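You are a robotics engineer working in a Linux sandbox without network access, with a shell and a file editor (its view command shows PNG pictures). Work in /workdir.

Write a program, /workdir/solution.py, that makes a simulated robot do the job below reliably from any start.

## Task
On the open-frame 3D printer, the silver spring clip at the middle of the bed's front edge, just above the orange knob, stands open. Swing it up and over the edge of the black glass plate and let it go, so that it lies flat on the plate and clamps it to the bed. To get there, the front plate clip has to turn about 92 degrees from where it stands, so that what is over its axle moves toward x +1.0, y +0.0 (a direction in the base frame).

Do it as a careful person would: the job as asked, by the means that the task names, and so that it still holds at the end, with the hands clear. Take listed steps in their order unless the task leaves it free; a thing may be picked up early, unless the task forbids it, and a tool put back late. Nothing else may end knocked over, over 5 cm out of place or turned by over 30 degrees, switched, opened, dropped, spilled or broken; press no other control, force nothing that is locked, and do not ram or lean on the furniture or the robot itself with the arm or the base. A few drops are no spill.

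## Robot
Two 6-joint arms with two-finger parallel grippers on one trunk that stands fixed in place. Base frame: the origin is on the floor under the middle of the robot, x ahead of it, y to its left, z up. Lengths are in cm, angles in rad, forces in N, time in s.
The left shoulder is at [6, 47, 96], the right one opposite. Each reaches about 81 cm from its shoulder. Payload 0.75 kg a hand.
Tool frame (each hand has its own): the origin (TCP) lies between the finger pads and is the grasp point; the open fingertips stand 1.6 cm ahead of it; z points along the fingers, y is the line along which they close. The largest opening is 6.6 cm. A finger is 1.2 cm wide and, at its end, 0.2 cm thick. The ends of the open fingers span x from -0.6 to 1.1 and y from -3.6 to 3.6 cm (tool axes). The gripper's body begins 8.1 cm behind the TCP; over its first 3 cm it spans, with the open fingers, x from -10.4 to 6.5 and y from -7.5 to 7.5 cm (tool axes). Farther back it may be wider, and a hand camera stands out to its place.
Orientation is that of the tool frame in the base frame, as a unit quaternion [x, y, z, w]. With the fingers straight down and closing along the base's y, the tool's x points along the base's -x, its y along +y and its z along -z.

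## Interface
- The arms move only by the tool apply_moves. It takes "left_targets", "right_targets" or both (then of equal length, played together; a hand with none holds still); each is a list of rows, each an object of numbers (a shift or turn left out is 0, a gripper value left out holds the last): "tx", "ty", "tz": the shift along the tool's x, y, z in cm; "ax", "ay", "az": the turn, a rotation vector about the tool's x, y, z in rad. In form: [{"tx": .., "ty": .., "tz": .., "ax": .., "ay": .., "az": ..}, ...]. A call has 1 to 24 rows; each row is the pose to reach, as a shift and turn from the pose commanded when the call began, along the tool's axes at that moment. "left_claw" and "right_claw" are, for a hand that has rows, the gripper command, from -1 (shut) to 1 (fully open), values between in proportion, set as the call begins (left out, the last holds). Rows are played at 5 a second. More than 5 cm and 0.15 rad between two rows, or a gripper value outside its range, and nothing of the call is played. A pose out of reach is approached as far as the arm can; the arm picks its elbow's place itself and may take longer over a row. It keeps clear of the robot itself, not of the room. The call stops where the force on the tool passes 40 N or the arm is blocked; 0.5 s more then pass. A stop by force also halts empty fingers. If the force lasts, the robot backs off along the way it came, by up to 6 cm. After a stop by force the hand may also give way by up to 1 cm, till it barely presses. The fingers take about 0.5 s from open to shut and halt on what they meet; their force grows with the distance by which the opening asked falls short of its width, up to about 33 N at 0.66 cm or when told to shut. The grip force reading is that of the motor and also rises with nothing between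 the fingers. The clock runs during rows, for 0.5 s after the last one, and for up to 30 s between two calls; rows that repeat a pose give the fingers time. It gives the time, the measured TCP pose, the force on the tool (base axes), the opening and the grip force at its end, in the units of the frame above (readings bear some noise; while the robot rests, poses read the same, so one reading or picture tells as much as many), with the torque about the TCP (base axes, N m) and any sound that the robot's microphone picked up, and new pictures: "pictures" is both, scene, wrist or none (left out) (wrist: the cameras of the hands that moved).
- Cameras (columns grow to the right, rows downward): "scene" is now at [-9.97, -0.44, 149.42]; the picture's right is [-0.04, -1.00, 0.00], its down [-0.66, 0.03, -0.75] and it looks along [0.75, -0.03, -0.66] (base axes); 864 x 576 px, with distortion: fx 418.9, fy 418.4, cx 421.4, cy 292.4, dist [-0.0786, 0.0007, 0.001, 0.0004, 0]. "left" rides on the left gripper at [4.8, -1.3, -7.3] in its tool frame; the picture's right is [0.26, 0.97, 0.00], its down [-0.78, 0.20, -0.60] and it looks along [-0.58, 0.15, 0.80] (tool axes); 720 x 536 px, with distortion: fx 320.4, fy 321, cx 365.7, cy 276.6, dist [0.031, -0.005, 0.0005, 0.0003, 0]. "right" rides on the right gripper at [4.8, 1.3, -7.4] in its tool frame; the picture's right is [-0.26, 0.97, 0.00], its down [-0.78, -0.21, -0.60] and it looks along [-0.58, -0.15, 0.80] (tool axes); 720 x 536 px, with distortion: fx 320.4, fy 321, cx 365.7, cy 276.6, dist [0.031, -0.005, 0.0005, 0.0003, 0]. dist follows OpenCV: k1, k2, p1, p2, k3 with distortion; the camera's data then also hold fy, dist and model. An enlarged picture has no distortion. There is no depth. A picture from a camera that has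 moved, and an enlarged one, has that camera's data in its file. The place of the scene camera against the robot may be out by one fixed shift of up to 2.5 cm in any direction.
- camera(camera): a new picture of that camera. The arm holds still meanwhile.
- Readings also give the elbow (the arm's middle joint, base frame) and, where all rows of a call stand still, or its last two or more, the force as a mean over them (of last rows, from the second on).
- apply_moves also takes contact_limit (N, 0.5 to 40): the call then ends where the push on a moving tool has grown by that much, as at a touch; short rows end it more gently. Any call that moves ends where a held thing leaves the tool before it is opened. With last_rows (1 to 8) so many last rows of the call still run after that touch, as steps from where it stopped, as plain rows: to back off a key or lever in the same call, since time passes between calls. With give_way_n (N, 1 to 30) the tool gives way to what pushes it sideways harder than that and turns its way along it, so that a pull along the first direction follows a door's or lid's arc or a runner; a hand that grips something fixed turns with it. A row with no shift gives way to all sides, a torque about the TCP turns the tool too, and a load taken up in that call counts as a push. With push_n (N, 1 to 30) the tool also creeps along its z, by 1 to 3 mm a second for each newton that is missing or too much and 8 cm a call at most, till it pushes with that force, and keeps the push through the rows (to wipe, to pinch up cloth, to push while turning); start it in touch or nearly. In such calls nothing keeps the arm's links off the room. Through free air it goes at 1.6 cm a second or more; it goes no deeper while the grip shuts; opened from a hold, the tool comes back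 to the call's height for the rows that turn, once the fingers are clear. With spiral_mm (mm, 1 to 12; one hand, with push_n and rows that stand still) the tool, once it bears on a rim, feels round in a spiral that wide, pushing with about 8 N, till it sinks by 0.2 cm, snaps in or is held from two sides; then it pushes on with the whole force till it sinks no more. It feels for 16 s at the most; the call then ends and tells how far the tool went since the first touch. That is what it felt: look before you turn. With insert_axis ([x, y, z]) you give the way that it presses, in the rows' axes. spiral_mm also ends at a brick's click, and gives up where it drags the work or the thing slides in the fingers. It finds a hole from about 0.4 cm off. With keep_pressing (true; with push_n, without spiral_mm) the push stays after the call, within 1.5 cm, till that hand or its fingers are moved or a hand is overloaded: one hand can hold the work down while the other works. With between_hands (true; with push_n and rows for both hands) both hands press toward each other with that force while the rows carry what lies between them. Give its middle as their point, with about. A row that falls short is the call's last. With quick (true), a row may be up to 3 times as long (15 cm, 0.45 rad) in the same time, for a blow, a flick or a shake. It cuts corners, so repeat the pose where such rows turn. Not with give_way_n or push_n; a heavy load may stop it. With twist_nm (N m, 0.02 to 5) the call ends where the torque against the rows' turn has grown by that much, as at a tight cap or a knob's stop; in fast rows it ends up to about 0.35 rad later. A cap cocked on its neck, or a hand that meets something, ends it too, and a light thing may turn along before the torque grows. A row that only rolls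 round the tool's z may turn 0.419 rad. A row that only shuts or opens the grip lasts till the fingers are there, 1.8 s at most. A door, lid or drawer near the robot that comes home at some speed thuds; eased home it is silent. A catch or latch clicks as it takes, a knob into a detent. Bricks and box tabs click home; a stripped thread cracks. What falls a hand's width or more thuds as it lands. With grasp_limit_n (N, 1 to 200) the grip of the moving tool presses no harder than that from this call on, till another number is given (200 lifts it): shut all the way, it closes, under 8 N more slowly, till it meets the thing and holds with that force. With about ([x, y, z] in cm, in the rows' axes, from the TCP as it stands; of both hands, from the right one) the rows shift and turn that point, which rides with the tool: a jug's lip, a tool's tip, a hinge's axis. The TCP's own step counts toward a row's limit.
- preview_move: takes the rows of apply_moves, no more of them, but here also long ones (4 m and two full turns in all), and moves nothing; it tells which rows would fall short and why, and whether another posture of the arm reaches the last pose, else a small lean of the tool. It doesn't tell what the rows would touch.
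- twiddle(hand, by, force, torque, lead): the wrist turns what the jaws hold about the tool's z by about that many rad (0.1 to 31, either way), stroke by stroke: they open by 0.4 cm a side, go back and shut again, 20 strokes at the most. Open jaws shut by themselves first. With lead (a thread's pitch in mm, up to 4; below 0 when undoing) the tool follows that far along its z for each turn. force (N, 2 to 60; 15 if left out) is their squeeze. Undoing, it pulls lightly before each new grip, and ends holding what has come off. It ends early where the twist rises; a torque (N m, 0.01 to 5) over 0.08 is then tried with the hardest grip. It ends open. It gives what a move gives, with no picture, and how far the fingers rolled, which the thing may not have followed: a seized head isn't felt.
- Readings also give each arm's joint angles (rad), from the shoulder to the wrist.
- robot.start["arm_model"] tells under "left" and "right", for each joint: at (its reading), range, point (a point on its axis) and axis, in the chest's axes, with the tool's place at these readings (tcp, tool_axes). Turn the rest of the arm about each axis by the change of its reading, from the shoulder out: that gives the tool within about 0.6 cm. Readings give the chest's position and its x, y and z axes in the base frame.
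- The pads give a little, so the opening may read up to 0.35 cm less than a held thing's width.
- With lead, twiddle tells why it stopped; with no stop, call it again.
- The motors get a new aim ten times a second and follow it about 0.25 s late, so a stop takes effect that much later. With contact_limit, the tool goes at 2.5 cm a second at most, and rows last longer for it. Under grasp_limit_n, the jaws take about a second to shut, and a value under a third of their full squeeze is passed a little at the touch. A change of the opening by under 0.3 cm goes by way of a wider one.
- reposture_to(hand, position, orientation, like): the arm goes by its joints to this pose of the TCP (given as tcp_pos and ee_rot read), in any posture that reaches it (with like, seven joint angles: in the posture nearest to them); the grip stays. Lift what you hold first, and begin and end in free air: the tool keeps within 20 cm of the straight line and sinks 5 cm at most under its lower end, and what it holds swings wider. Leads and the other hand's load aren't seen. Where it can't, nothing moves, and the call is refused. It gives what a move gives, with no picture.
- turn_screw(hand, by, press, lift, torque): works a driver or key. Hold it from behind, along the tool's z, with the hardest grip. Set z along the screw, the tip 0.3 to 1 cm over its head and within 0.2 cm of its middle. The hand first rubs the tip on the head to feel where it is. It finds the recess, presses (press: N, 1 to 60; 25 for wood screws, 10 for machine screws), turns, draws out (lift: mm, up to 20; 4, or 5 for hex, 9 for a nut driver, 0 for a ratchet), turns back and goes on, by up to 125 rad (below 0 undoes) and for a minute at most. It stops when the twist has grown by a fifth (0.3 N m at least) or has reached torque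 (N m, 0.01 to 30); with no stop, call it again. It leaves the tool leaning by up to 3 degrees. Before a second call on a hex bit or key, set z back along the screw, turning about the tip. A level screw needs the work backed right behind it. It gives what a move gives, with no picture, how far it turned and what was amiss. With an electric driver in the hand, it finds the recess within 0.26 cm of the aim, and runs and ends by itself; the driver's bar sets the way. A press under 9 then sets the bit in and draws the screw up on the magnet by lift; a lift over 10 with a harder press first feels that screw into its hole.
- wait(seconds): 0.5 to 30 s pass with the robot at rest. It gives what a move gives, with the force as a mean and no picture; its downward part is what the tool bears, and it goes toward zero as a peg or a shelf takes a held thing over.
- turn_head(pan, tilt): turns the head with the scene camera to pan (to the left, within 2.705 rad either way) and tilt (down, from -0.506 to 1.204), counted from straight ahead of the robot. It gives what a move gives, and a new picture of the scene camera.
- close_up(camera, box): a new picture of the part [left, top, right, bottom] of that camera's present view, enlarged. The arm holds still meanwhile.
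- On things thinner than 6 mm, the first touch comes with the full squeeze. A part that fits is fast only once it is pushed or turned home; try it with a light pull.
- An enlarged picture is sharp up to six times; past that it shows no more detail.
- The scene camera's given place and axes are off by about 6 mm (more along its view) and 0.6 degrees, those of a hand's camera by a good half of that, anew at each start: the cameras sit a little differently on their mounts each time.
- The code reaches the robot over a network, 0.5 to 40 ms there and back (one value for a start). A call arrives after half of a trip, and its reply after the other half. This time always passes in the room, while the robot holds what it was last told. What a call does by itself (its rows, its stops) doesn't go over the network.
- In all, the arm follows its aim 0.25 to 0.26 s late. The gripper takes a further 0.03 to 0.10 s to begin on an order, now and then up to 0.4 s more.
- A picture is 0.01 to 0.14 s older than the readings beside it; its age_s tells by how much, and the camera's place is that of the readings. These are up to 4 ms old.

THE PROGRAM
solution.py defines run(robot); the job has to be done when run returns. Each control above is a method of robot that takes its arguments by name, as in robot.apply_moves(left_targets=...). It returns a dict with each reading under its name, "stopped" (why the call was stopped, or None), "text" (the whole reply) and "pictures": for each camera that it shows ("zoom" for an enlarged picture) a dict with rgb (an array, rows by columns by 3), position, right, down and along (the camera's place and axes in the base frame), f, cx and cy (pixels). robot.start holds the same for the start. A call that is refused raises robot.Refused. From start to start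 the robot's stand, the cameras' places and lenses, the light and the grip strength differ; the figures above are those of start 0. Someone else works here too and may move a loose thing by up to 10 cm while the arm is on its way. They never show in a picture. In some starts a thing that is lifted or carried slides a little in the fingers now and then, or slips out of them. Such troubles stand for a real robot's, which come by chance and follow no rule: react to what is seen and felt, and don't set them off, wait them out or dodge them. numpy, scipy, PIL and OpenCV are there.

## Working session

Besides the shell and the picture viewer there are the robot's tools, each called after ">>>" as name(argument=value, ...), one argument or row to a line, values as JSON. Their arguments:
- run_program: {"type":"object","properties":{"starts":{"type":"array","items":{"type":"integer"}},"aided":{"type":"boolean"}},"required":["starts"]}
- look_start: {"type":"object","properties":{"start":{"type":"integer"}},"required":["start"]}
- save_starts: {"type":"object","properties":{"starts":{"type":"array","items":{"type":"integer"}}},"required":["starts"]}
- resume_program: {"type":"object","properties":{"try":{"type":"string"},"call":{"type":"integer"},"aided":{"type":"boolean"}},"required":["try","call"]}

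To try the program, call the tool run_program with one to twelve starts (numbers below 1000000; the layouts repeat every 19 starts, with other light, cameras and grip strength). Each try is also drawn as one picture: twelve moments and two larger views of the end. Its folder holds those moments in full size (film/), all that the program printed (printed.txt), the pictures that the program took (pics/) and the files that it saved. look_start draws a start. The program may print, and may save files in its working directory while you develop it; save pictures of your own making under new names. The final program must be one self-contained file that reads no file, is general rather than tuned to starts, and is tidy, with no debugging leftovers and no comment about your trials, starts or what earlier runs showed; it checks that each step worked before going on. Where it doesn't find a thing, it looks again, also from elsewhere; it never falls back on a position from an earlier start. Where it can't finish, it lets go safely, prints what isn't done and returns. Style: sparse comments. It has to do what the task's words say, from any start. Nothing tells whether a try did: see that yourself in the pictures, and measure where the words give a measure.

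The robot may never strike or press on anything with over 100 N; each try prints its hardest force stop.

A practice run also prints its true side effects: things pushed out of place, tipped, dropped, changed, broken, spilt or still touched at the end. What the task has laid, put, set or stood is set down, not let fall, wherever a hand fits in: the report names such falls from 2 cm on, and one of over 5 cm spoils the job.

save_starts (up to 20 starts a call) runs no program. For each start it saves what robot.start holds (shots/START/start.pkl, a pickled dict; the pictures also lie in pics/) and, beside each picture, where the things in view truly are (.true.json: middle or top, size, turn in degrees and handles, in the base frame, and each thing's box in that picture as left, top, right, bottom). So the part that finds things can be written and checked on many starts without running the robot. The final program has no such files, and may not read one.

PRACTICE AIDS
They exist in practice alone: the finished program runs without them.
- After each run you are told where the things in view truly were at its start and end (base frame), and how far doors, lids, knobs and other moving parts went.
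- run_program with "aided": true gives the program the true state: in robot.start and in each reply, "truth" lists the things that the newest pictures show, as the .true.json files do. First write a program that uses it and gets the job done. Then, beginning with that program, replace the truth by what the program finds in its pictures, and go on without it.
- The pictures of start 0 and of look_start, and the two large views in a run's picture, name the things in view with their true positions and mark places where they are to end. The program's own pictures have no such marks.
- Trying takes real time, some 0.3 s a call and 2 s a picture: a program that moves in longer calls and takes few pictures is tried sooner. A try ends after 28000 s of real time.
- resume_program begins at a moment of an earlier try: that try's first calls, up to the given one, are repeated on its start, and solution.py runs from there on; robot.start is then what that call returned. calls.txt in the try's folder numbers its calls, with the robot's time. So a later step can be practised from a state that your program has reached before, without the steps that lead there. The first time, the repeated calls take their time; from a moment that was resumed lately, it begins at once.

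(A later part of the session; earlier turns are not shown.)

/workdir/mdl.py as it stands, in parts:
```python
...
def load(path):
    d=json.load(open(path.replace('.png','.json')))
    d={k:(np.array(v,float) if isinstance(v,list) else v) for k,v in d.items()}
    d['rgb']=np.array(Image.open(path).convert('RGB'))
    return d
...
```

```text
truly, at the end (base frame, cm): front plate clip middle [57.1, 4.1, 102.5], turned to -1.5 degrees (shut -4.0, open 100.0); front inner levelling wheel middle [61.1, 12.4, 99.2], turned to 0.0 degrees (shut 0.0, open 720.0); bed belt knob middle [57.3, 3.5, 98.6], turned to 0.0 degrees (shut 0.0, open 720.0); front outer levelling wheel middle [61.1, -4.0, 99.2], turned to 0.0 degrees (shut 0.0, open 720.0); laptop enter key middle [60.3, 31.1, 93.5], slid to -0.0 (shut 0.0, open 0.2); glass build plate middle [69.3, 4.2, 102.0], turned -90.0 degrees; printer bed middle [69.4, 4.1, 101.5], slid to 9.99 (shut -10.0, open 11.0); printer lead plug middle [64.9, 26.9, 92.8], turned 2.0 degrees; laptop power key middle [65.5, 30.9, 93.5], slid to -0.0 (shut 0.0, open 0.2); laptop p key middle [62.1, 36.1, 93.5], slid to -0.0 (shut 0.0, open 0.2); print head middle [75.5, 2.2, 106.9], slid to 0.0 (shut -11.5, open 8.5); laptop middle [57.2, 43.1, 92.8], turned -88.0 degrees; filament tube middle [79.6, 5.2, 116.1]; printer tool drawer middle [72.4, -0.9, 94.1], slid to 0.0 (shut 0.0, open 9.5); printer gantry middle [81.8, 13.7, 108.3], slid to -0.02 (shut -0.6, open 21.5); enclosed printer door middle [49.1, -49.1, 114.7], turned to 0.0 degrees (shut 0.0, open 115.0)
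truly, parts that move: front plate clip turns from -4 (shut) to 100 (open) degrees: 92 at the start, -1.5 to 92 on the way, -1.5 at the end; bed belt knob turns from 0 (shut) to 720 (open) degrees: 0 at the start, 0 to 0 on the way, 0 at the end; front outer levelling wheel turns from 0 (shut) to 720 (open) degrees: 0 at the start, 0 to 0 on the way, 0 at the end; front inner levelling wheel turns from 0 (shut) to 720 (open) degrees: 0 at the start, 0 to 0 on the way, 0 at the end; enclosed printer door turns from 0 (shut) to 115 (open) degrees: 0 at the start, 0 to 0 on the way, 0 at the end; printer stop key slides from 0 (shut) to 2 (open) mm: -0 at the start, -0 to -0 on the way, -0 at the end; printer bed slides from -100 (shut) to 110 (open) mm: 100 at the start, 99.9 to 100 on the way, 99.9 at the end; laptop enter key slides from 0 (shut) to 2 (open) mm: -0 at the start, -0 to -0 on the way, -0 at the end
head 92.0 None
go [ 33.43  12.06 115.79] -> [ 33.45  11.78 115.46] rot err [ 0.8  0.5 -0.1] F [7.9, -13.2, 11.0] w 6.6 None
open 92.0 10.0
go [ 33.43  12.06 115.79] -> [ 33.54  11.73 115.26] rot err [0.7 0.7 0. ] F [8.8, -15.1, 11.6] w 0.0 None
shut 92.0 10.0
go [ 47.67   6.46 110.63] -> [ 47.19   6.43 111.5 ] rot err [-0.7 -0.2  0. ] F [-0.4, -1.7, 6.1] w 0.0 None
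L1 92.0 10.0
go [ 51.67   4.46 106.13] -> [ 51.26   4.46 106.29] rot err [0.1 0.3 0. ] F [-14.5, 15.0, -4.8] w 0.0 None
L2 92.0 10.0
go [ 54.08   4.47 104.68] -> [ 53.68   4.55 104.75] rot err [0.1 0.4 0. ] F [-16.3, 15.0, -3.9] w 0.0 None
push 92.0 10.0
go [ 55.27   4.38 104.26] -> [ 55.     4.39 104.43] rot err [-0.3  0.1 -0.1] F [-16.8, 15.9, -7.0] w 0.0 None
push 92.0 10.0
go [ 56.04   4.46 104.12] -> [ 55.76   4.43 104.25] rot err [-0.3  0.1 -0.1] F [-18.5, 15.8, -6.7] w 0.0 None
push 92.0 10.0
go [ 56.55   4.49 104.1 ] -> [ 56.23   4.34 104.31] rot err [-0.3  0.  -0.2] F [-16.9, 15.7, -7.0] w 0.0 None
push 85.4 10.0
go [ 56.99   4.61 103.98] -> [ 56.72   4.42 104.27] rot err [-0.4  0.1 -0.2] F [-18.4, 16.4, -6.2] w 0.0 None
push 60.8 10.0
go [ 57.23   4.66 103.84] -> [ 56.95   4.49 104.17] rot err [-0.3  0.1 -0.1] F [-20.3, 17.7, -5.2] w 0.0 None
push 48.7 10.0
go [ 57.55   4.63 103.81] -> [ 57.28   4.57 104.01] rot err [-0.3  0.2 -0. ] F [-20.0, 16.5, -6.8] w 0.0 None
push -1.5 10.0
go [ 57.94   4.53 103.93] -> [ 57.71   4.49 104.02] rot err [-0.3  0.1 -0.2] F [-19.2, 18.0, -8.0] w 0.0 None
push -1.5 9.99
go [ 57.44   4.53 106.93] -> [ 57.49   4.78 106.86] rot err [-0.1  0.3  0.3] F [-18.2, 16.3, -9.0] w 0.0 None
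up -1.5 9.99
go [ 50.67   5.46 111.63] -> [ 51.15   5.15 109.97] rot err [1.  1.2 0. ] F [17.6, -17.7, 6.2] w 0.0 None
after -1.5 9.99
go [ 38.67  16.46 116.63] -> [ 38.99  16.25 115.94] rot err [ 0.4  0.5 -0. ] F [10.8, -11.1, 5.7] w 0.0 None
head2 -1.5 9.99

start 17: the program ran to its end; ended at 18 s after 33 calls; force stops 0; side effects: none; picture: runs/007_start17/film.png
truly, at the start (base frame, cm): front plate clip middle [46.8, 4.1, 101.9], turned to 92.0 degrees (shut -4.0, open 100.0); front inner levelling wheel middle [51.1, 12.4, 99.2], turned to 0.0 degrees (shut 0.0, open 720.0); bed belt knob middle [47.3, 3.5, 98.6], turned to 0.0 degrees (shut 0.0, open 720.0); front outer levelling wheel middle [51.1, -4.0, 99.2], turned to 0.0 degrees (shut 0.0, open 720.0); laptop enter key middle [50.3, 31.1, 93.5], slid to -0.0 (shut 0.0, open 0.2); glass build plate middle [59.3, 4.2, 102.0], turned -90.0 degrees; printer lead plug middle [54.9, 27.0, 92.8], turned 2.0 degrees; printer bed middle [59.4, 4.1, 101.5], slid to 10.0 (shut -10.0, open 11.0); printer stop key middle [56.7, -14.8, 95.4], slid to -0.0 (shut 0.0, open 0.2); laptop power key middle [55.5, 30.9, 93.5], slid to -0.0 (shut 0.0, open 0.2); laptop p key middle [52.1, 36.2, 93.5], slid to -0.0 (shut 0.0, open 0.2); printer mode dial middle [57.5, -17.5, 96.4], turned to 0.0 degrees (shut -80.0, open 80.0); printer go key middle [56.7, -20.2, 95.4], slid to -0.0 (shut 0.0, open 0.2); laptop middle [47.2, 43.1, 92.8], turned -88.0 degrees; print head middle [65.5, 2.2, 106.9], slid to 0.0 (shut -11.5, open 8.5); filament tube middle [69.6, 5.3, 116.1]
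truly, at the end (base frame, cm): front plate clip middle [47.1, 4.1, 102.5], turned to -1.5 degrees (shut -4.0, open 100.0); front inner levelling wheel middle [51.1, 12.4, 99.2], turned to 0.0 degrees (shut 0.0, open 720.0); bed belt knob middle [47.3, 3.5, 98.6], turned to 0.0 degrees (shut 0.0, open 720.0); front outer levelling wheel middle [51.1, -4.0, 99.2], turned to 0.0 degrees (shut 0.0, open 720.0); laptop enter key middle [50.3, 31.1, 93.5], slid to -0.0 (shut 0.0, open 0.2); glass build plate middle [59.3, 4.2, 102.0], turned -90.0 degrees; printer bed middle [59.4, 4.1, 101.5], slid to 10.0 (shut -10.0, open 11.0); printer stop key middle [56.7, -14.8, 95.4], slid to -0.0 (shut 0.0, open 0.2); printer mode dial middle [57.5, -17.5, 96.4], turned to -0.0 degrees (shut -80.0, open 80.0); printer lead plug middle [54.9, 27.0, 92.8], turned 2.0 degrees; printer go key middle [56.7, -20.2, 95.4], slid to -0.0 (shut 0.0, open 0.2); laptop power key middle [55.5, 30.9, 93.5], slid to -0.0 (shut 0.0, open 0.2); laptop p key middle [52.1, 36.2, 93.5], slid to -0.0 (shut 0.0, open 0.2); print head middle [65.5, 2.2, 106.9], slid to 0.0 (shut -11.5, open 8.5); laptop middle [47.2, 43.1, 92.8], turned -88.0 degrees; enclosed printer door middle [39.1, -49.0, 114.7], turned to 0.0 degrees (shut 0.0, open 115.0)
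truly, parts that move: front plate clip turns from -4 (shut) to 100 (open) degrees: 92 at the start, -1.5 to 92 on the way, -1.5 at the end; front inner levelling wheel turns from 0 (shut) to 720 (open) degrees: 0 at the start, 0 to 0 on the way, 0 at the end; bed belt knob turns from 0 (shut) to 720 (open) degrees: 0 at the start, 0 to 0 on the way, 0 at the end; front outer levelling wheel turns from 0 (shut) to 720 (open) degrees: 0 at the start, 0 to 0 on the way, 0 at the end; laptop enter key slides from 0 (shut) to 2 (open) mm: -0 at the start, -0 to -0 on the way, -0 at the end; printer bed slides from -100 (shut) to 110 (open) mm: 100 at the start, 100 to 100 on the way, 100 at the end; printer stop key slides from 0 (shut) to 2 (open) mm: -0 at the start, -0 to -0 on the way, -0 at the end; laptop power key slides from 0 (shut) to 2 (open) mm: -0 at the start, -0 to -0 on the way, -0 at the end
head 92.0 10.0
go [ 23.43  12.06 115.79] -> [ 23.49  11.64 115.05] rot err [1.2 0.2 0.1] F [7.3, -18.0, 12.3] w 6.62 None
open 92.0 10.0
go [ 23.43  12.06 115.79] -> [ 23.48  11.66 115.08] rot err [1.2 0.2 0.1] F [1.0, -4.9, -1.6] w 0.03 None
shut 92.0 10.0
go [ 37.67   6.46 110.63] -> [ 37.39   6.54 111.36] rot err [-0.6 -0.   0.2] F [-0.3, -2.9, 7.0] w 0.03 None
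L1 92.0 10.0
go [ 41.67   4.46 106.13] -> [ 41.75   4.78 106.14] rot err [0.3 0.  0.3] F [-11.1, 14.4, -4.8] w 0.03 None
L2 92.0 10.0
go [ 43.59   4.15 104.83] -> [ 43.54   4.42 104.92] rot err [0.3 0.2 0.3] F [-13.0, 14.0, -3.8] w 0.03 None
push 92.0 10.0
go [ 44.92   4.19 104.24] -> [ 44.71   4.34 104.25] rot err [0.3 0.2 0.3] F [-11.7, 14.9, -4.4] w 0.03 None
push 92.0 10.0
go [ 45.98   4.32 104.28] -> [ 45.63   4.38 104.31] rot err [0.2 0.  0.1] F [-11.8, 13.9, -4.4] w 0.03 None
push 92.0 10.0
go [ 46.62   4.4  104.2 ] -> [ 46.3    4.48 104.29] rot err [0.2 0.2 0.1] F [-13.0, 14.7, -3.5] w 0.03 None
push 81.2 10.0
go [ 46.99   4.38 104.1 ] -> [ 46.66   4.46 104.25] rot err [0.1 0.1 0.2] F [-13.8, 13.7, -3.6] w 0.03 None
push 62.7 10.0
go [ 47.29   4.39 103.98] -> [ 47.     4.43 104.15] rot err [0.1 0.1 0.1] F [-12.9, 14.4, -4.9] w 0.03 None
push 43.9 10.0
go [ 47.56   4.42 103.97] -> [ 47.32   4.4  104.09] rot err [0.1 0.1 0.2] F [-11.3, 12.0, -2.2] w 0.03 None
push -1.5 10.0
go [ 47.91   4.49 104.01] -> [ 47.67   4.45 104.13] rot err [0.1 0.1 0.1] F [-12.9, 15.2, -5.4] w 0.03 None
push -1.5 10.0
go [ 47.41   4.49 107.01] -> [ 47.61   4.61 105.87] rot err [1.  0.8 0.2] F [-4.9, 7.7, -8.0] w 0.03 None
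up -1.5 10.0
go [ 40.67   5.46 111.63] -> [ 41.25   5.1  110.32] rot err [ 1.1  0.7 -0. ] F [12.2, -17.2, 4.6] w 0.03 None
after -1.5 10.0
go [ 28.67  16.46 116.63] -> [ 28.8   16.22 116.14] rot err [ 0.6  0.2 -0.1] F [7.3, -12.4, 7.8] w 0.03 None
head2 -1.5 10.0
```

```bash
cd /workdir; python3 - <<'E'
import pickle,glob,numpy as np,cv2
from PIL import Image
rows=[]
for s in (2,4,9,13,16):
    d=pickle.load(open(f'runs/007_start{s}/data.pkl','rb'))
    if s==2: print([(i,x['tag']) for i,x in enumerate(d)])
    rows.append(np.hstack([cv2.resize(d[i]['pic']['rgb'],(320,240),interpolation=cv2.INTER_AREA) for i in (0,1,3,6,10,14)]))
Image.fromarray(np.vstack(rows)).save('m.png')
E
```

```text
[(0, 'head'), (1, 'open'), (2, 'shut'), (3, 'L1'), (4, 'L2'), (5, 'push'), (6, 'push'), (7, 'push'), (8, 'push'), (9, 'push'), (10, 'push'), (11, 'push'), (12, 'push'), (13, 'up'), (14, 'after'), (15, 'head2')]
```

View /workdir/m.png

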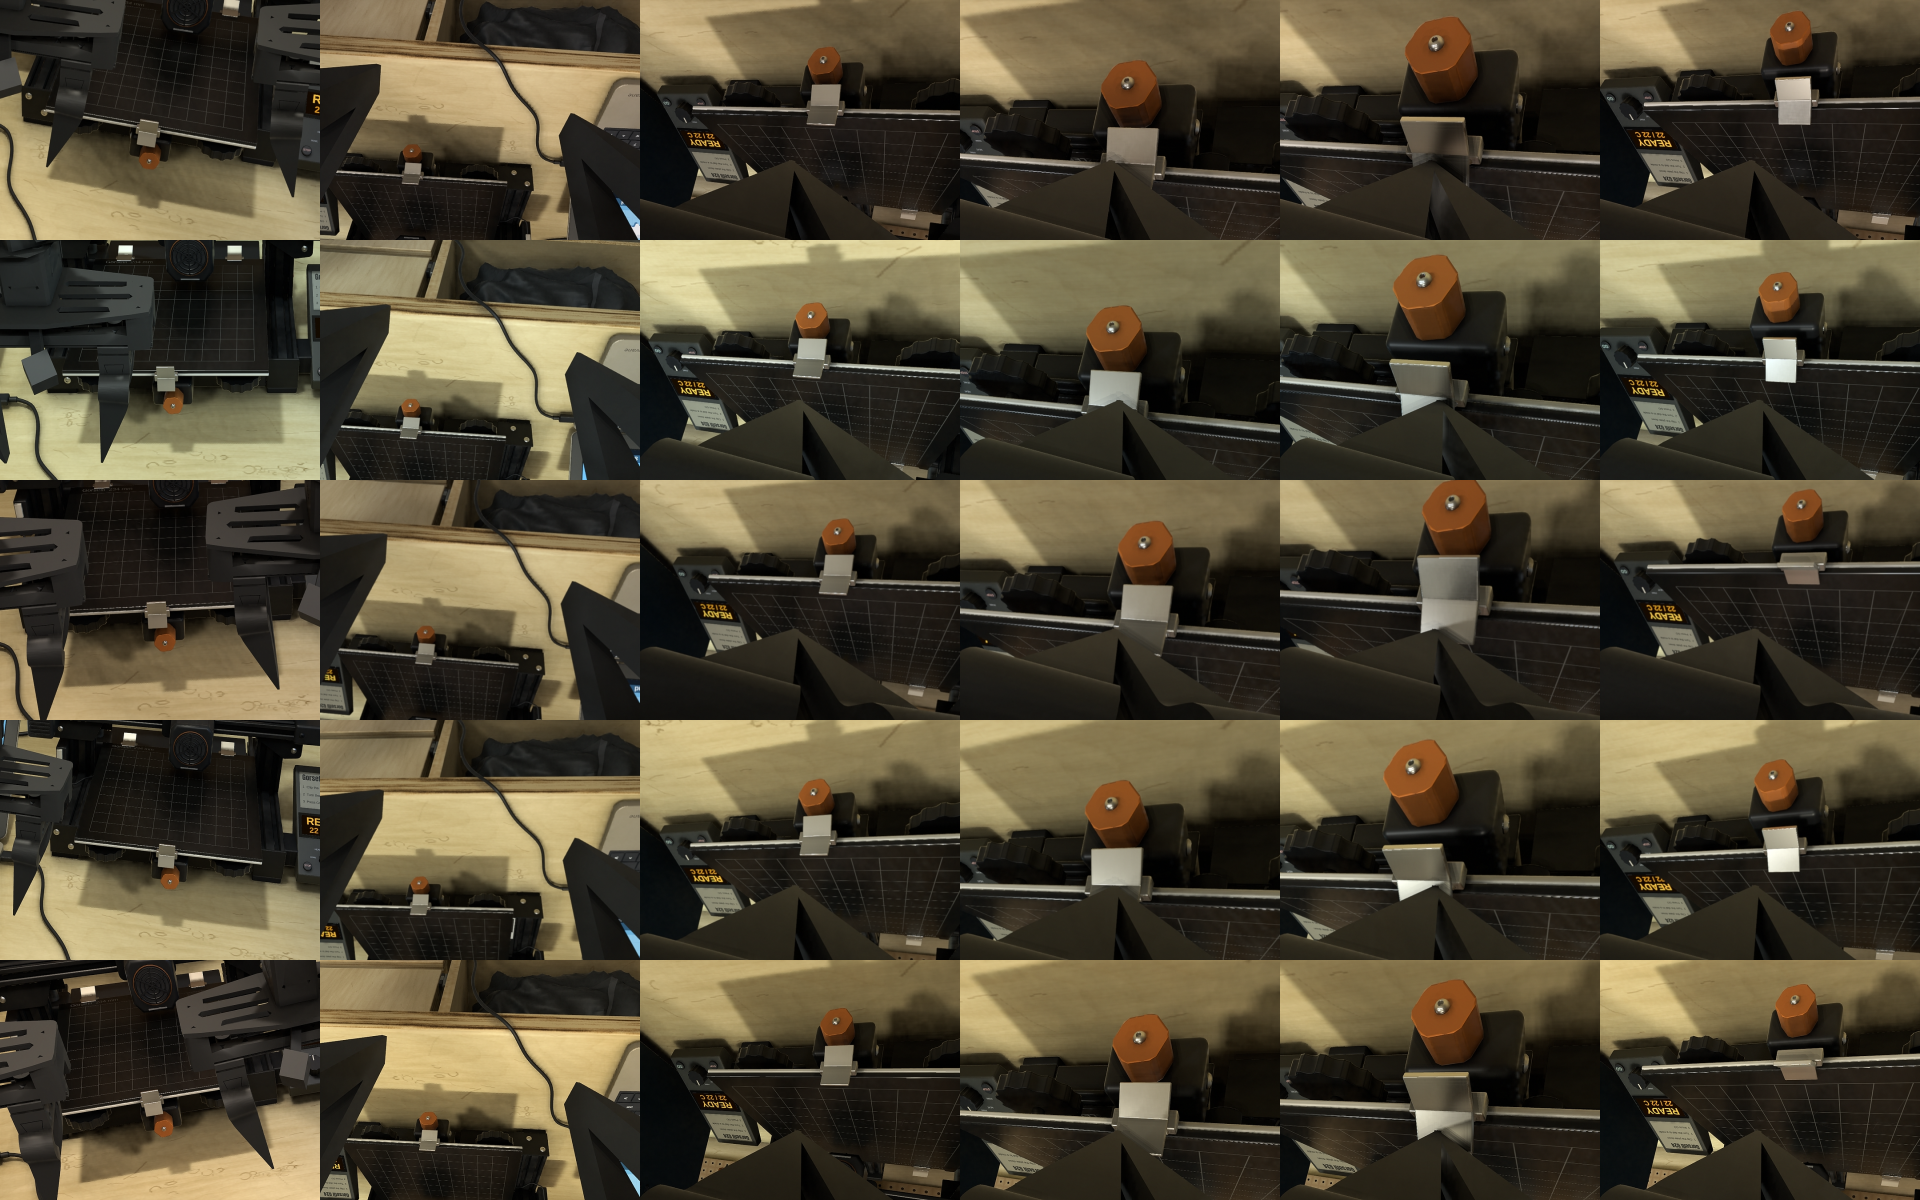

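```bash
cd /workdir; cat > vis.py <<'E'
import cv2
import numpy as np
from scipy.ndimage import map_coordinates
from scipy.optimize import least_squares
from scipy.spatial.transform import Rotation as Rot

D=dict(u0=-0.35,u1=1.09,w0=0.13,w1=0.33,W=1.0,ta=25.,tl=1.34,tt=0.2,tu=-0.33,tw=0.30,
       bx0=-0.21,bx1=0.37,BW=1.3,bz0=-0.75,bz1=0.0,ex=0.35,ez0=-0.55,ez1=-0.3,gz=0.1,
       ky=-0.6,kz=-3.66,kr=1.17,kx0=-0.5,kx1=1.14,kp=7.,g0=2.05,gy=0.07,gs=2.0,
       fx=0.57,fxu=-0.57,fz=1.6,ft=0.15,fl=0.21,fu=0.36,fo=0.47,fou=0.47,fi=0.0)

def turn(v): return Rot.from_rotvec(v).as_matrix()
def box(xs,ys,zs): return np.array([(x,y,z) for x in xs for y in ys for z in zs],float)
def swing(deg): return turn([0,-np.radians(deg),0])

def parts(angle,slide,D=D):
    leaf=box((D['u0'],D['u1']),(-D['W'],D['W']),(D['w0'],D['w1']))
    tab=box((-D['tl'],0),(-D['W'],D['W']),(-D['tt'],0))@swing(-D['ta']).T+[D['tu'],0,D['tw']]
    a=np.radians((60*np.arange(6)[:,None]+[-D['kp'],D['kp']]).ravel())
    knob=np.array([(x-slide,D['ky']+D['kr']*np.cos(b),D['kz']+D['kr']*np.sin(b)) for x in (D['kx0'],D['kx1']) for b in a])
    S=swing(angle).T
    lines=[[(D['ex'],-9,D['ez0']),(D['ex'],9,D['ez0'])],[(D['ex'],-9,D['ez1']),(D['ex'],9,D['ez1'])]]
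    grid=[[(D['g0'],D['gy']+D['gs']*i,D['gz']),(D['g0']+8,D['gy']+D['gs']*i,D['gz'])] for i in range(-5,6)]
    grid+=[[(D['g0']+D['gs']*i,-10,D['gz']),(D['g0']+D['gs']*i,10,D['gz'])] for i in range(2)]
    return dict(leaf=leaf@S,tab=tab@S,bracket=box((D['bx0'],D['bx1']),(-D['BW'],D['BW']),(D['bz0'],D['bz1'])),knob=knob,
                rim=np.array(lines).reshape(-1,3),grid=np.array(grid).reshape(-1,3))

def fingers(width,D=D,L=5.0):
    out={}
    for s in (-1,1):
        V=[]
        for l in (0,L):
            for x,fo in ((D['fx']+D['fl']*l,D['fo']),(D['fxu']-D['fu']*l,D['fou'])):
                V+=[(x,s*(width/2+D['fi']*l),D['fz']-l),(x,s*(width/2+D['ft']+fo*l),D['fz']-l)]
        out[s]=np.array(V)
    return out

class View:
    def __init__(s,pic):
        s.pic=pic
        rgb=cv2.GaussianBlur(pic['rgb'].astype(np.float32),(0,0),1.0)
        s.grey=np.log(rgb.mean(2)+15)
        s.orange=5*(rgb[...,0]-rgb[...,1])/(rgb[...,0]+rgb[...,1]+20)
        s.f=pic['f']; s.c=np.array([pic['cx'],pic['cy']]); s.size=np.array(rgb.shape[1::-1])
        s.R=Rot.from_matrix(np.array([pic['right'],pic['down'],pic['along']])).as_matrix()
        s.pos=np.array(pic['position'],float)
    def pix(s,q): return q[...,:2]/np.maximum(q[...,2:],0.5)*s.f+s.c

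def outline(uv):
    h=cv2.convexHull(uv.astype(np.float32),returnPoints=False).ravel()
    return np.c_[h,np.roll(h,-1)]
def inside(p,uv,margin):
    e=outline(uv); a=uv[e[:,0]]; d=uv[e[:,1]]-a
    n=np.c_[d[:,1],-d[:,0]]/np.maximum(np.linalg.norm(d,axis=1),1e-9)[:,None]
    return (p@n.T-(a*n).sum(1)).max(1)<margin
def spread(view,uv,edges,cover,gap,z=None):
    I=[];S=[]
    for i,j in edges:
        n=int(min(np.linalg.norm(uv[j]-uv[i])/gap+0.3,100))
        I+=[(i,j)]*n; S+=list((np.arange(n)+0.5)/max(n,1))
    I=np.array(I,int).reshape(-1,2); S=np.array(S)
    a,b=uv[I[:,0]],uv[I[:,1]]; p=a+(b-a)*S[:,None]
    ok=((p>8)&(p<view.size-8)).all(1)
    for c,m in cover: ok&=~inside(p,c,m)
    d=(b-a)/np.linalg.norm(b-a,axis=1)[:,None]
    if z is not None: S=S*z[I[:,0]]/(S*z[I[:,0]]+(1-S)*z[I[:,1]])
    return I[ok],S[ok],np.c_[d[:,1],-d[:,0]][ok]
def at(img,p): return map_coordinates(img,[p[...,1],p[...,0]],order=1,mode='nearest')
def response(img,p,n,reach,kind,w=1.5):
    k=np.arange(-reach-3,reach+3.01,0.5); t=np.c_[-n[:,1],n[:,0]]
    pr=sum(at(img,(p+o*t)[:,None]+n[:,None]*k[:,None]) for o in (-3,0,3))/3
    if kind=='line': return pr[:,6:-6]-np.maximum(pr[:,:-12],pr[:,12:])
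    r=pr[:,3:-9]-pr[:,9:-3]
    return r if kind=='step' else np.where(r>0,r,-0.6*r)
def peak(r,reach,floor):
    k=np.arange(-reach,reach+.01,0.5)
    loc=np.zeros_like(r,bool); loc[:,1:-1]=(r[:,1:-1]>=r[:,:-2])&(r[:,1:-1]>r[:,2:])
    v=np.where(loc&(r>floor),np.sqrt(r.clip(0))*np.exp(-0.5*(k/(0.7*reach))**2),0)
    i=v.argmax(1).clip(1,len(k)-2); m=np.arange(len(r))
    a,b,c=r[m,i-1],r[m,i],r[m,i+1]
    off=k[i]+0.25*(a-c)/np.minimum(a-2*b+c,-1e-6)
    ok=v.max(1)>0
    return np.where(ok,off,0),np.where(ok,b/(abs(b)+3*floor),0)
E
cat > fba.py <<'E'
from vis import *
import vis,pickle,glob
from PIL import Image
runs=sorted(glob.glob('runs/007_start*'))
def camtool(x):
    v=View(x['pic']); p=np.array(x['r']['left_tcp_pos']); R=Rot.from_quat(x['r']['left_ee_rot']).as_matrix()
    return v,v.R@R,v.R@(p-v.pos)
data=[]
for k,r in enumerate(runs):
    d=pickle.load(open(r+'/data.pkl','rb'))
    for x in d[1:3]:
        v,R,t=camtool(x); w=x['r']['left_gripper_width']
        data.append((k,v,R,t,w if w>1 else 0)); print(k,np.round(t,3),np.round(Rot.from_matrix(R).as_rotvec(),4),w)
ims=[]
for k,v,R,t,w in data[:6]:
    im=(255*(v.pic['rgb']/255)**.6).astype(np.uint8)
    for V in fingers(w).values():
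        uv=v.pix(V@R.T+t)
        for i,j in outline(uv): cv2.line(im,tuple(uv[i].astype(int)),tuple(uv[j].astype(int)),(0,255,0),1)
    ims.append(cv2.resize(im,(600,450),interpolation=cv2.INTER_AREA))
Image.fromarray(np.vstack([np.hstack(ims[0::2]),np.hstack(ims[1::2])])).save('m.png')
E
python3 fba.py
```

```text
0 [-1.000e-03 -5.240e-01  8.915e+00] [ 0.5446  0.4193 -1.2631] 6.6
0 [ 0.014 -0.479  8.927] [ 0.5424  0.4189 -1.2662] 0.04
1 [-0.033 -0.438  8.93 ] [ 0.5435  0.4157 -1.2638] 6.59
1 [-0.024 -0.474  8.935] [ 0.5425  0.4157 -1.2622] 0.0
2 [-0.048 -0.435  9.013] [ 0.5426  0.4184 -1.2629] 6.6
2 [-0.091 -0.446  8.985] [ 0.5427  0.419  -1.2643] 0.0
3 [-0.065 -0.389  8.983] [ 0.5412  0.4188 -1.2663] 6.62
3 [-0.063 -0.401  8.975] [ 0.5413  0.4193 -1.2657] 0.03
4 [-0.028 -0.434  8.994] [ 0.546   0.4188 -1.2633] 6.6
4 [-0.034 -0.423  9.003] [ 0.5451  0.4188 -1.2625] 0.01
5 [ 0.009 -0.478  8.942] [ 0.5452  0.4193 -1.265 ] 6.58
5 [-0.014 -0.492  8.928] [ 0.5427  0.4184 -1.2647] 0.0
6 [-0.031 -0.397  9.019] [ 0.545   0.4179 -1.2652] 6.59
6 [-0.038 -0.409  9.022] [ 0.542   0.4181 -1.2636] 0.02
7 [ 0.035 -0.415  9.051] [ 0.5444  0.4172 -1.2636] 6.61
7 [ 0.046 -0.396  9.055] [ 0.544   0.4182 -1.2637] 0.02
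```

View /workdir/m.png

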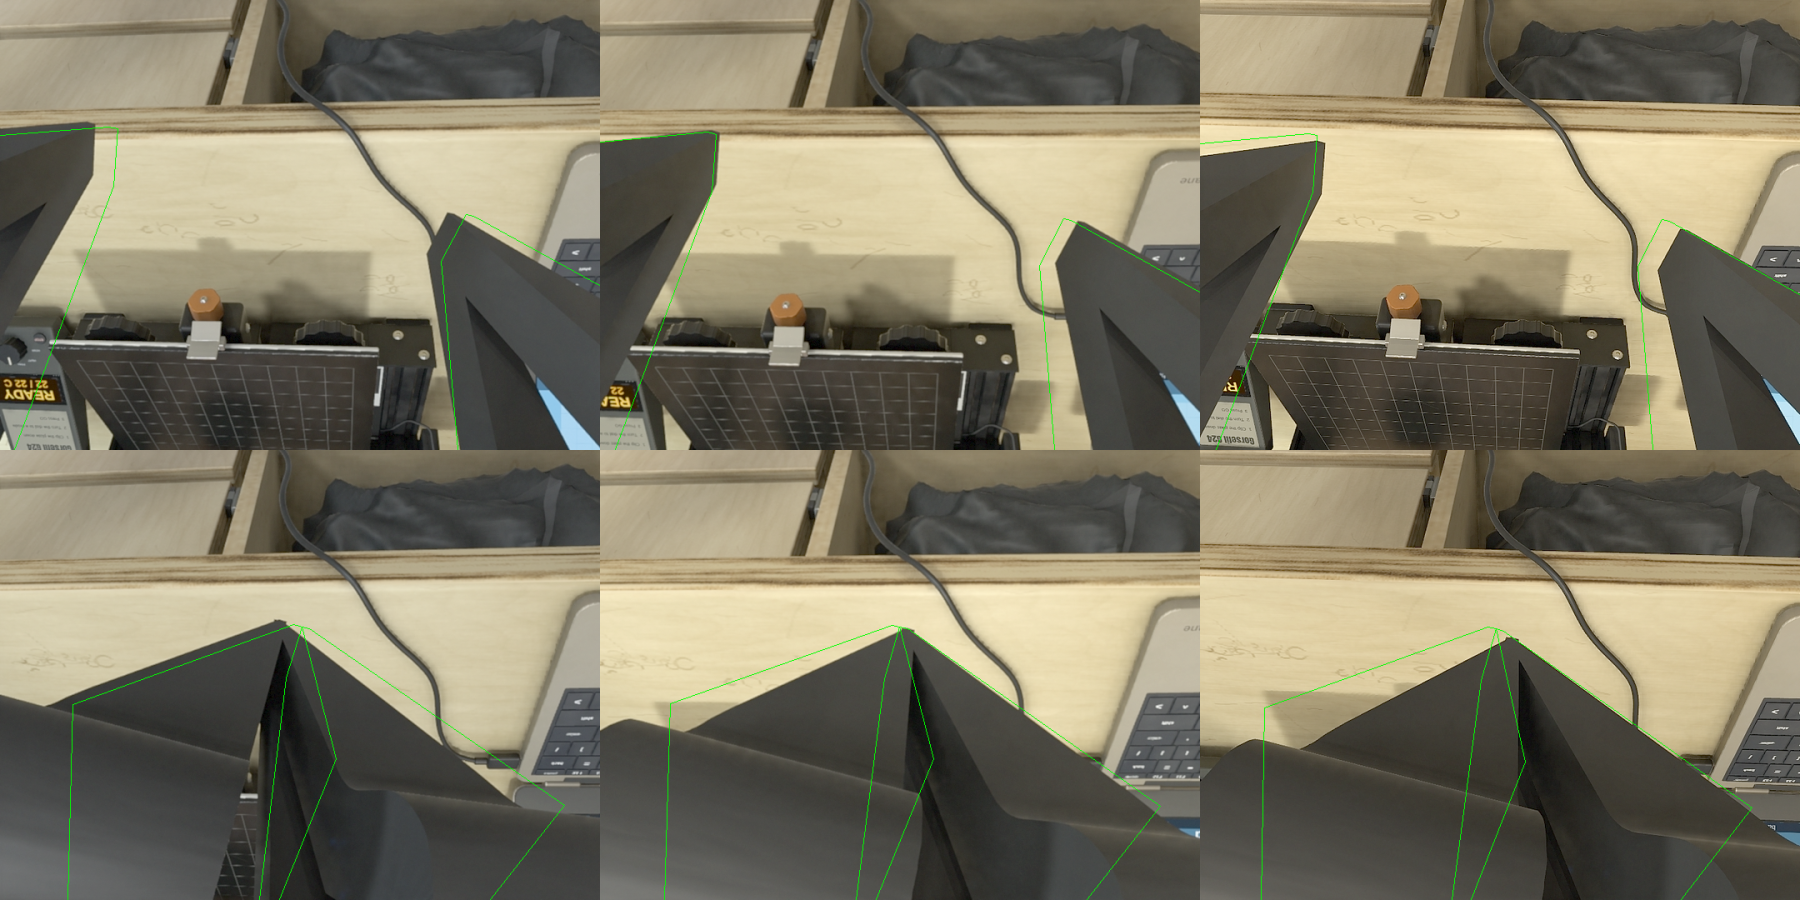

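```bash
cd /workdir; cat > fba.py <<'E'
from vis import *
import vis,pickle,glob
from PIL import Image
runs=sorted(glob.glob('runs/007_start*'))
def camtool(x):
    v=View(x['pic']); p=np.array(x['r']['left_tcp_pos']); R=Rot.from_quat(x['r']['left_ee_rot']).as_matrix()
    return v,v.R@R,v.R@(p-v.pos)
data=[]
for k,r in enumerate(runs):
    d=pickle.load(open(r+'/data.pkl','rb'))
    for x in d[1:3]:
        v,R,t=camtool(x); w=x['r']['left_gripper_width']
        data.append((k,v,R,t,w if w>1 else 0))
D.update(w_shut=-0.1,w_open=6.6,fo=0.42,fl=0.19,fi=0.05)
free='fx ft fl fu fo fi w_shut w_open'.split()
x0=np.r_[[D[k] for k in free],np.zeros(6*len(runs))]
def geo(x,item):
    k,v,R,t,w=item
    E=dict(D); E.update(zip(free,x)); E['fxu']=-E['fx']; c=x[len(free):].reshape(-1,6)[k]
    F=fingers(E['w_open'] if w else E['w_shut'],E,3.5)
    return [v.pix((V@R.T+t+c[3:])@turn(c[:3]).T) for V in F.values()]
x=x0.copy()
for reach in (30,30,20,12,8,5,4,3,3):
    obs=[]
    for item in data:
        U=geo(x,item); v=item[1]
        for a in (0,1):
            uv=U[a]; e=[(i,j) for i,j in outline(uv) if min(i,j)<4]
            if not item[4]: e=[(i,j) for i,j in e if (i,j) in((1,5),(5,1))]
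            I,S,n=spread(v,uv,e,[(U[1-a],4)],8)
            p=uv[I[:,0]]+(uv[I[:,1]]-uv[I[:,0]])*S[:,None]
            off,w=peak(response(-v.grey,p,n,reach,'step'),reach,0.15)
            obs.append((item,a,I,S,n,p+n*off[:,None],w))
    def res(x):
        r=[];last=None
        for item,a,I,S,n,q,w in obs:
            if item is not last: U=geo(x,item); last=item
            uv=U[a]; p=uv[I[:,0]]+(uv[I[:,1]]-uv[I[:,0]])*S[:,None]
            r.append(((p-q)*n).sum(1)*w)
        return np.r_[np.concatenate(r),(x-x0)[:len(free)]*3,((x-x0)[len(free):].reshape(-1,6)*[200,200,200,4,4,4]).ravel()]
    o=least_squares(res,x,loss='soft_l1',f_scale=max(0.7,reach/6),max_nfev=8); x=o.x
    print(reach,np.std(o.fun),np.median(abs(o.fun)))
print(dict(zip(free,np.round(x,3).tolist()))); print(np.round(x[len(free):].reshape(-1,6)*[57,57,57,1,1,1],2))
pickle.dump(x[len(free):].reshape(-1,6),open('fba.pkl','wb'))
ims=[]
for item in data[:6]:
    v=item[1]; im=(255*(v.pic['rgb']/255)**.6).astype(np.uint8)
    for uv in geo(x,item):
        for i,j in outline(uv): cv2.line(im,tuple(uv[i].astype(int)),tuple(uv[j].astype(int)),(0,255,0),1)
    ims.append(cv2.resize(im,(600,450),interpolation=cv2.INTER_AREA))
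Image.fromarray(np.vstack([np.hstack(ims[0::2]),np.hstack(ims[1::2])])).save('m.png')
E
time python3 fba.py
```

```text
30 3.976626896732816 0.9998961237108508
30 2.038330850706994 0.2911048623855861
20 1.2101581427473747 0.2371593753873799
12 0.6739696861510486 0.2175863592496885
8 0.5053423221395734 0.20020620945006107
5 0.4512575804466605 0.1881125262712864
4 0.4396835136145743 0.18466231904754937
3 0.41949153464087696 0.17761049455154984
3 0.41908582760698426 0.17543580088793984
{'fx': 0.511, 'ft': 0.167, 'fl': 0.199, 'fu': 0.346, 'fo': 0.447, 'fi': 0.091, 'w_shut': -0.262, 'w_open': 6.814}
[[-0.93  0.03  0.23 -0.39 -0.34  0.23]
 [ 0.4   0.32  0.22  0.11  0.04 -0.06]
 [-0.17 -0.88 -0.21  0.44  0.08 -0.06]
 [ 0.25  0.28  0.39  0.3  -0.04 -0.18]
 [-0.33  0.13  0.29  0.01 -0.31 -0.  ]
 [ 0.26 -0.27  0.21  0.34 -0.19  0.18]
 [ 0.16 -0.04  0.07  0.25 -0.05  0.46]
 [-0.23  0.54  0.    0.02 -0.76  0.19]]
real	0m4.179s
user	0m6.460s
sys	0m0.167s
```

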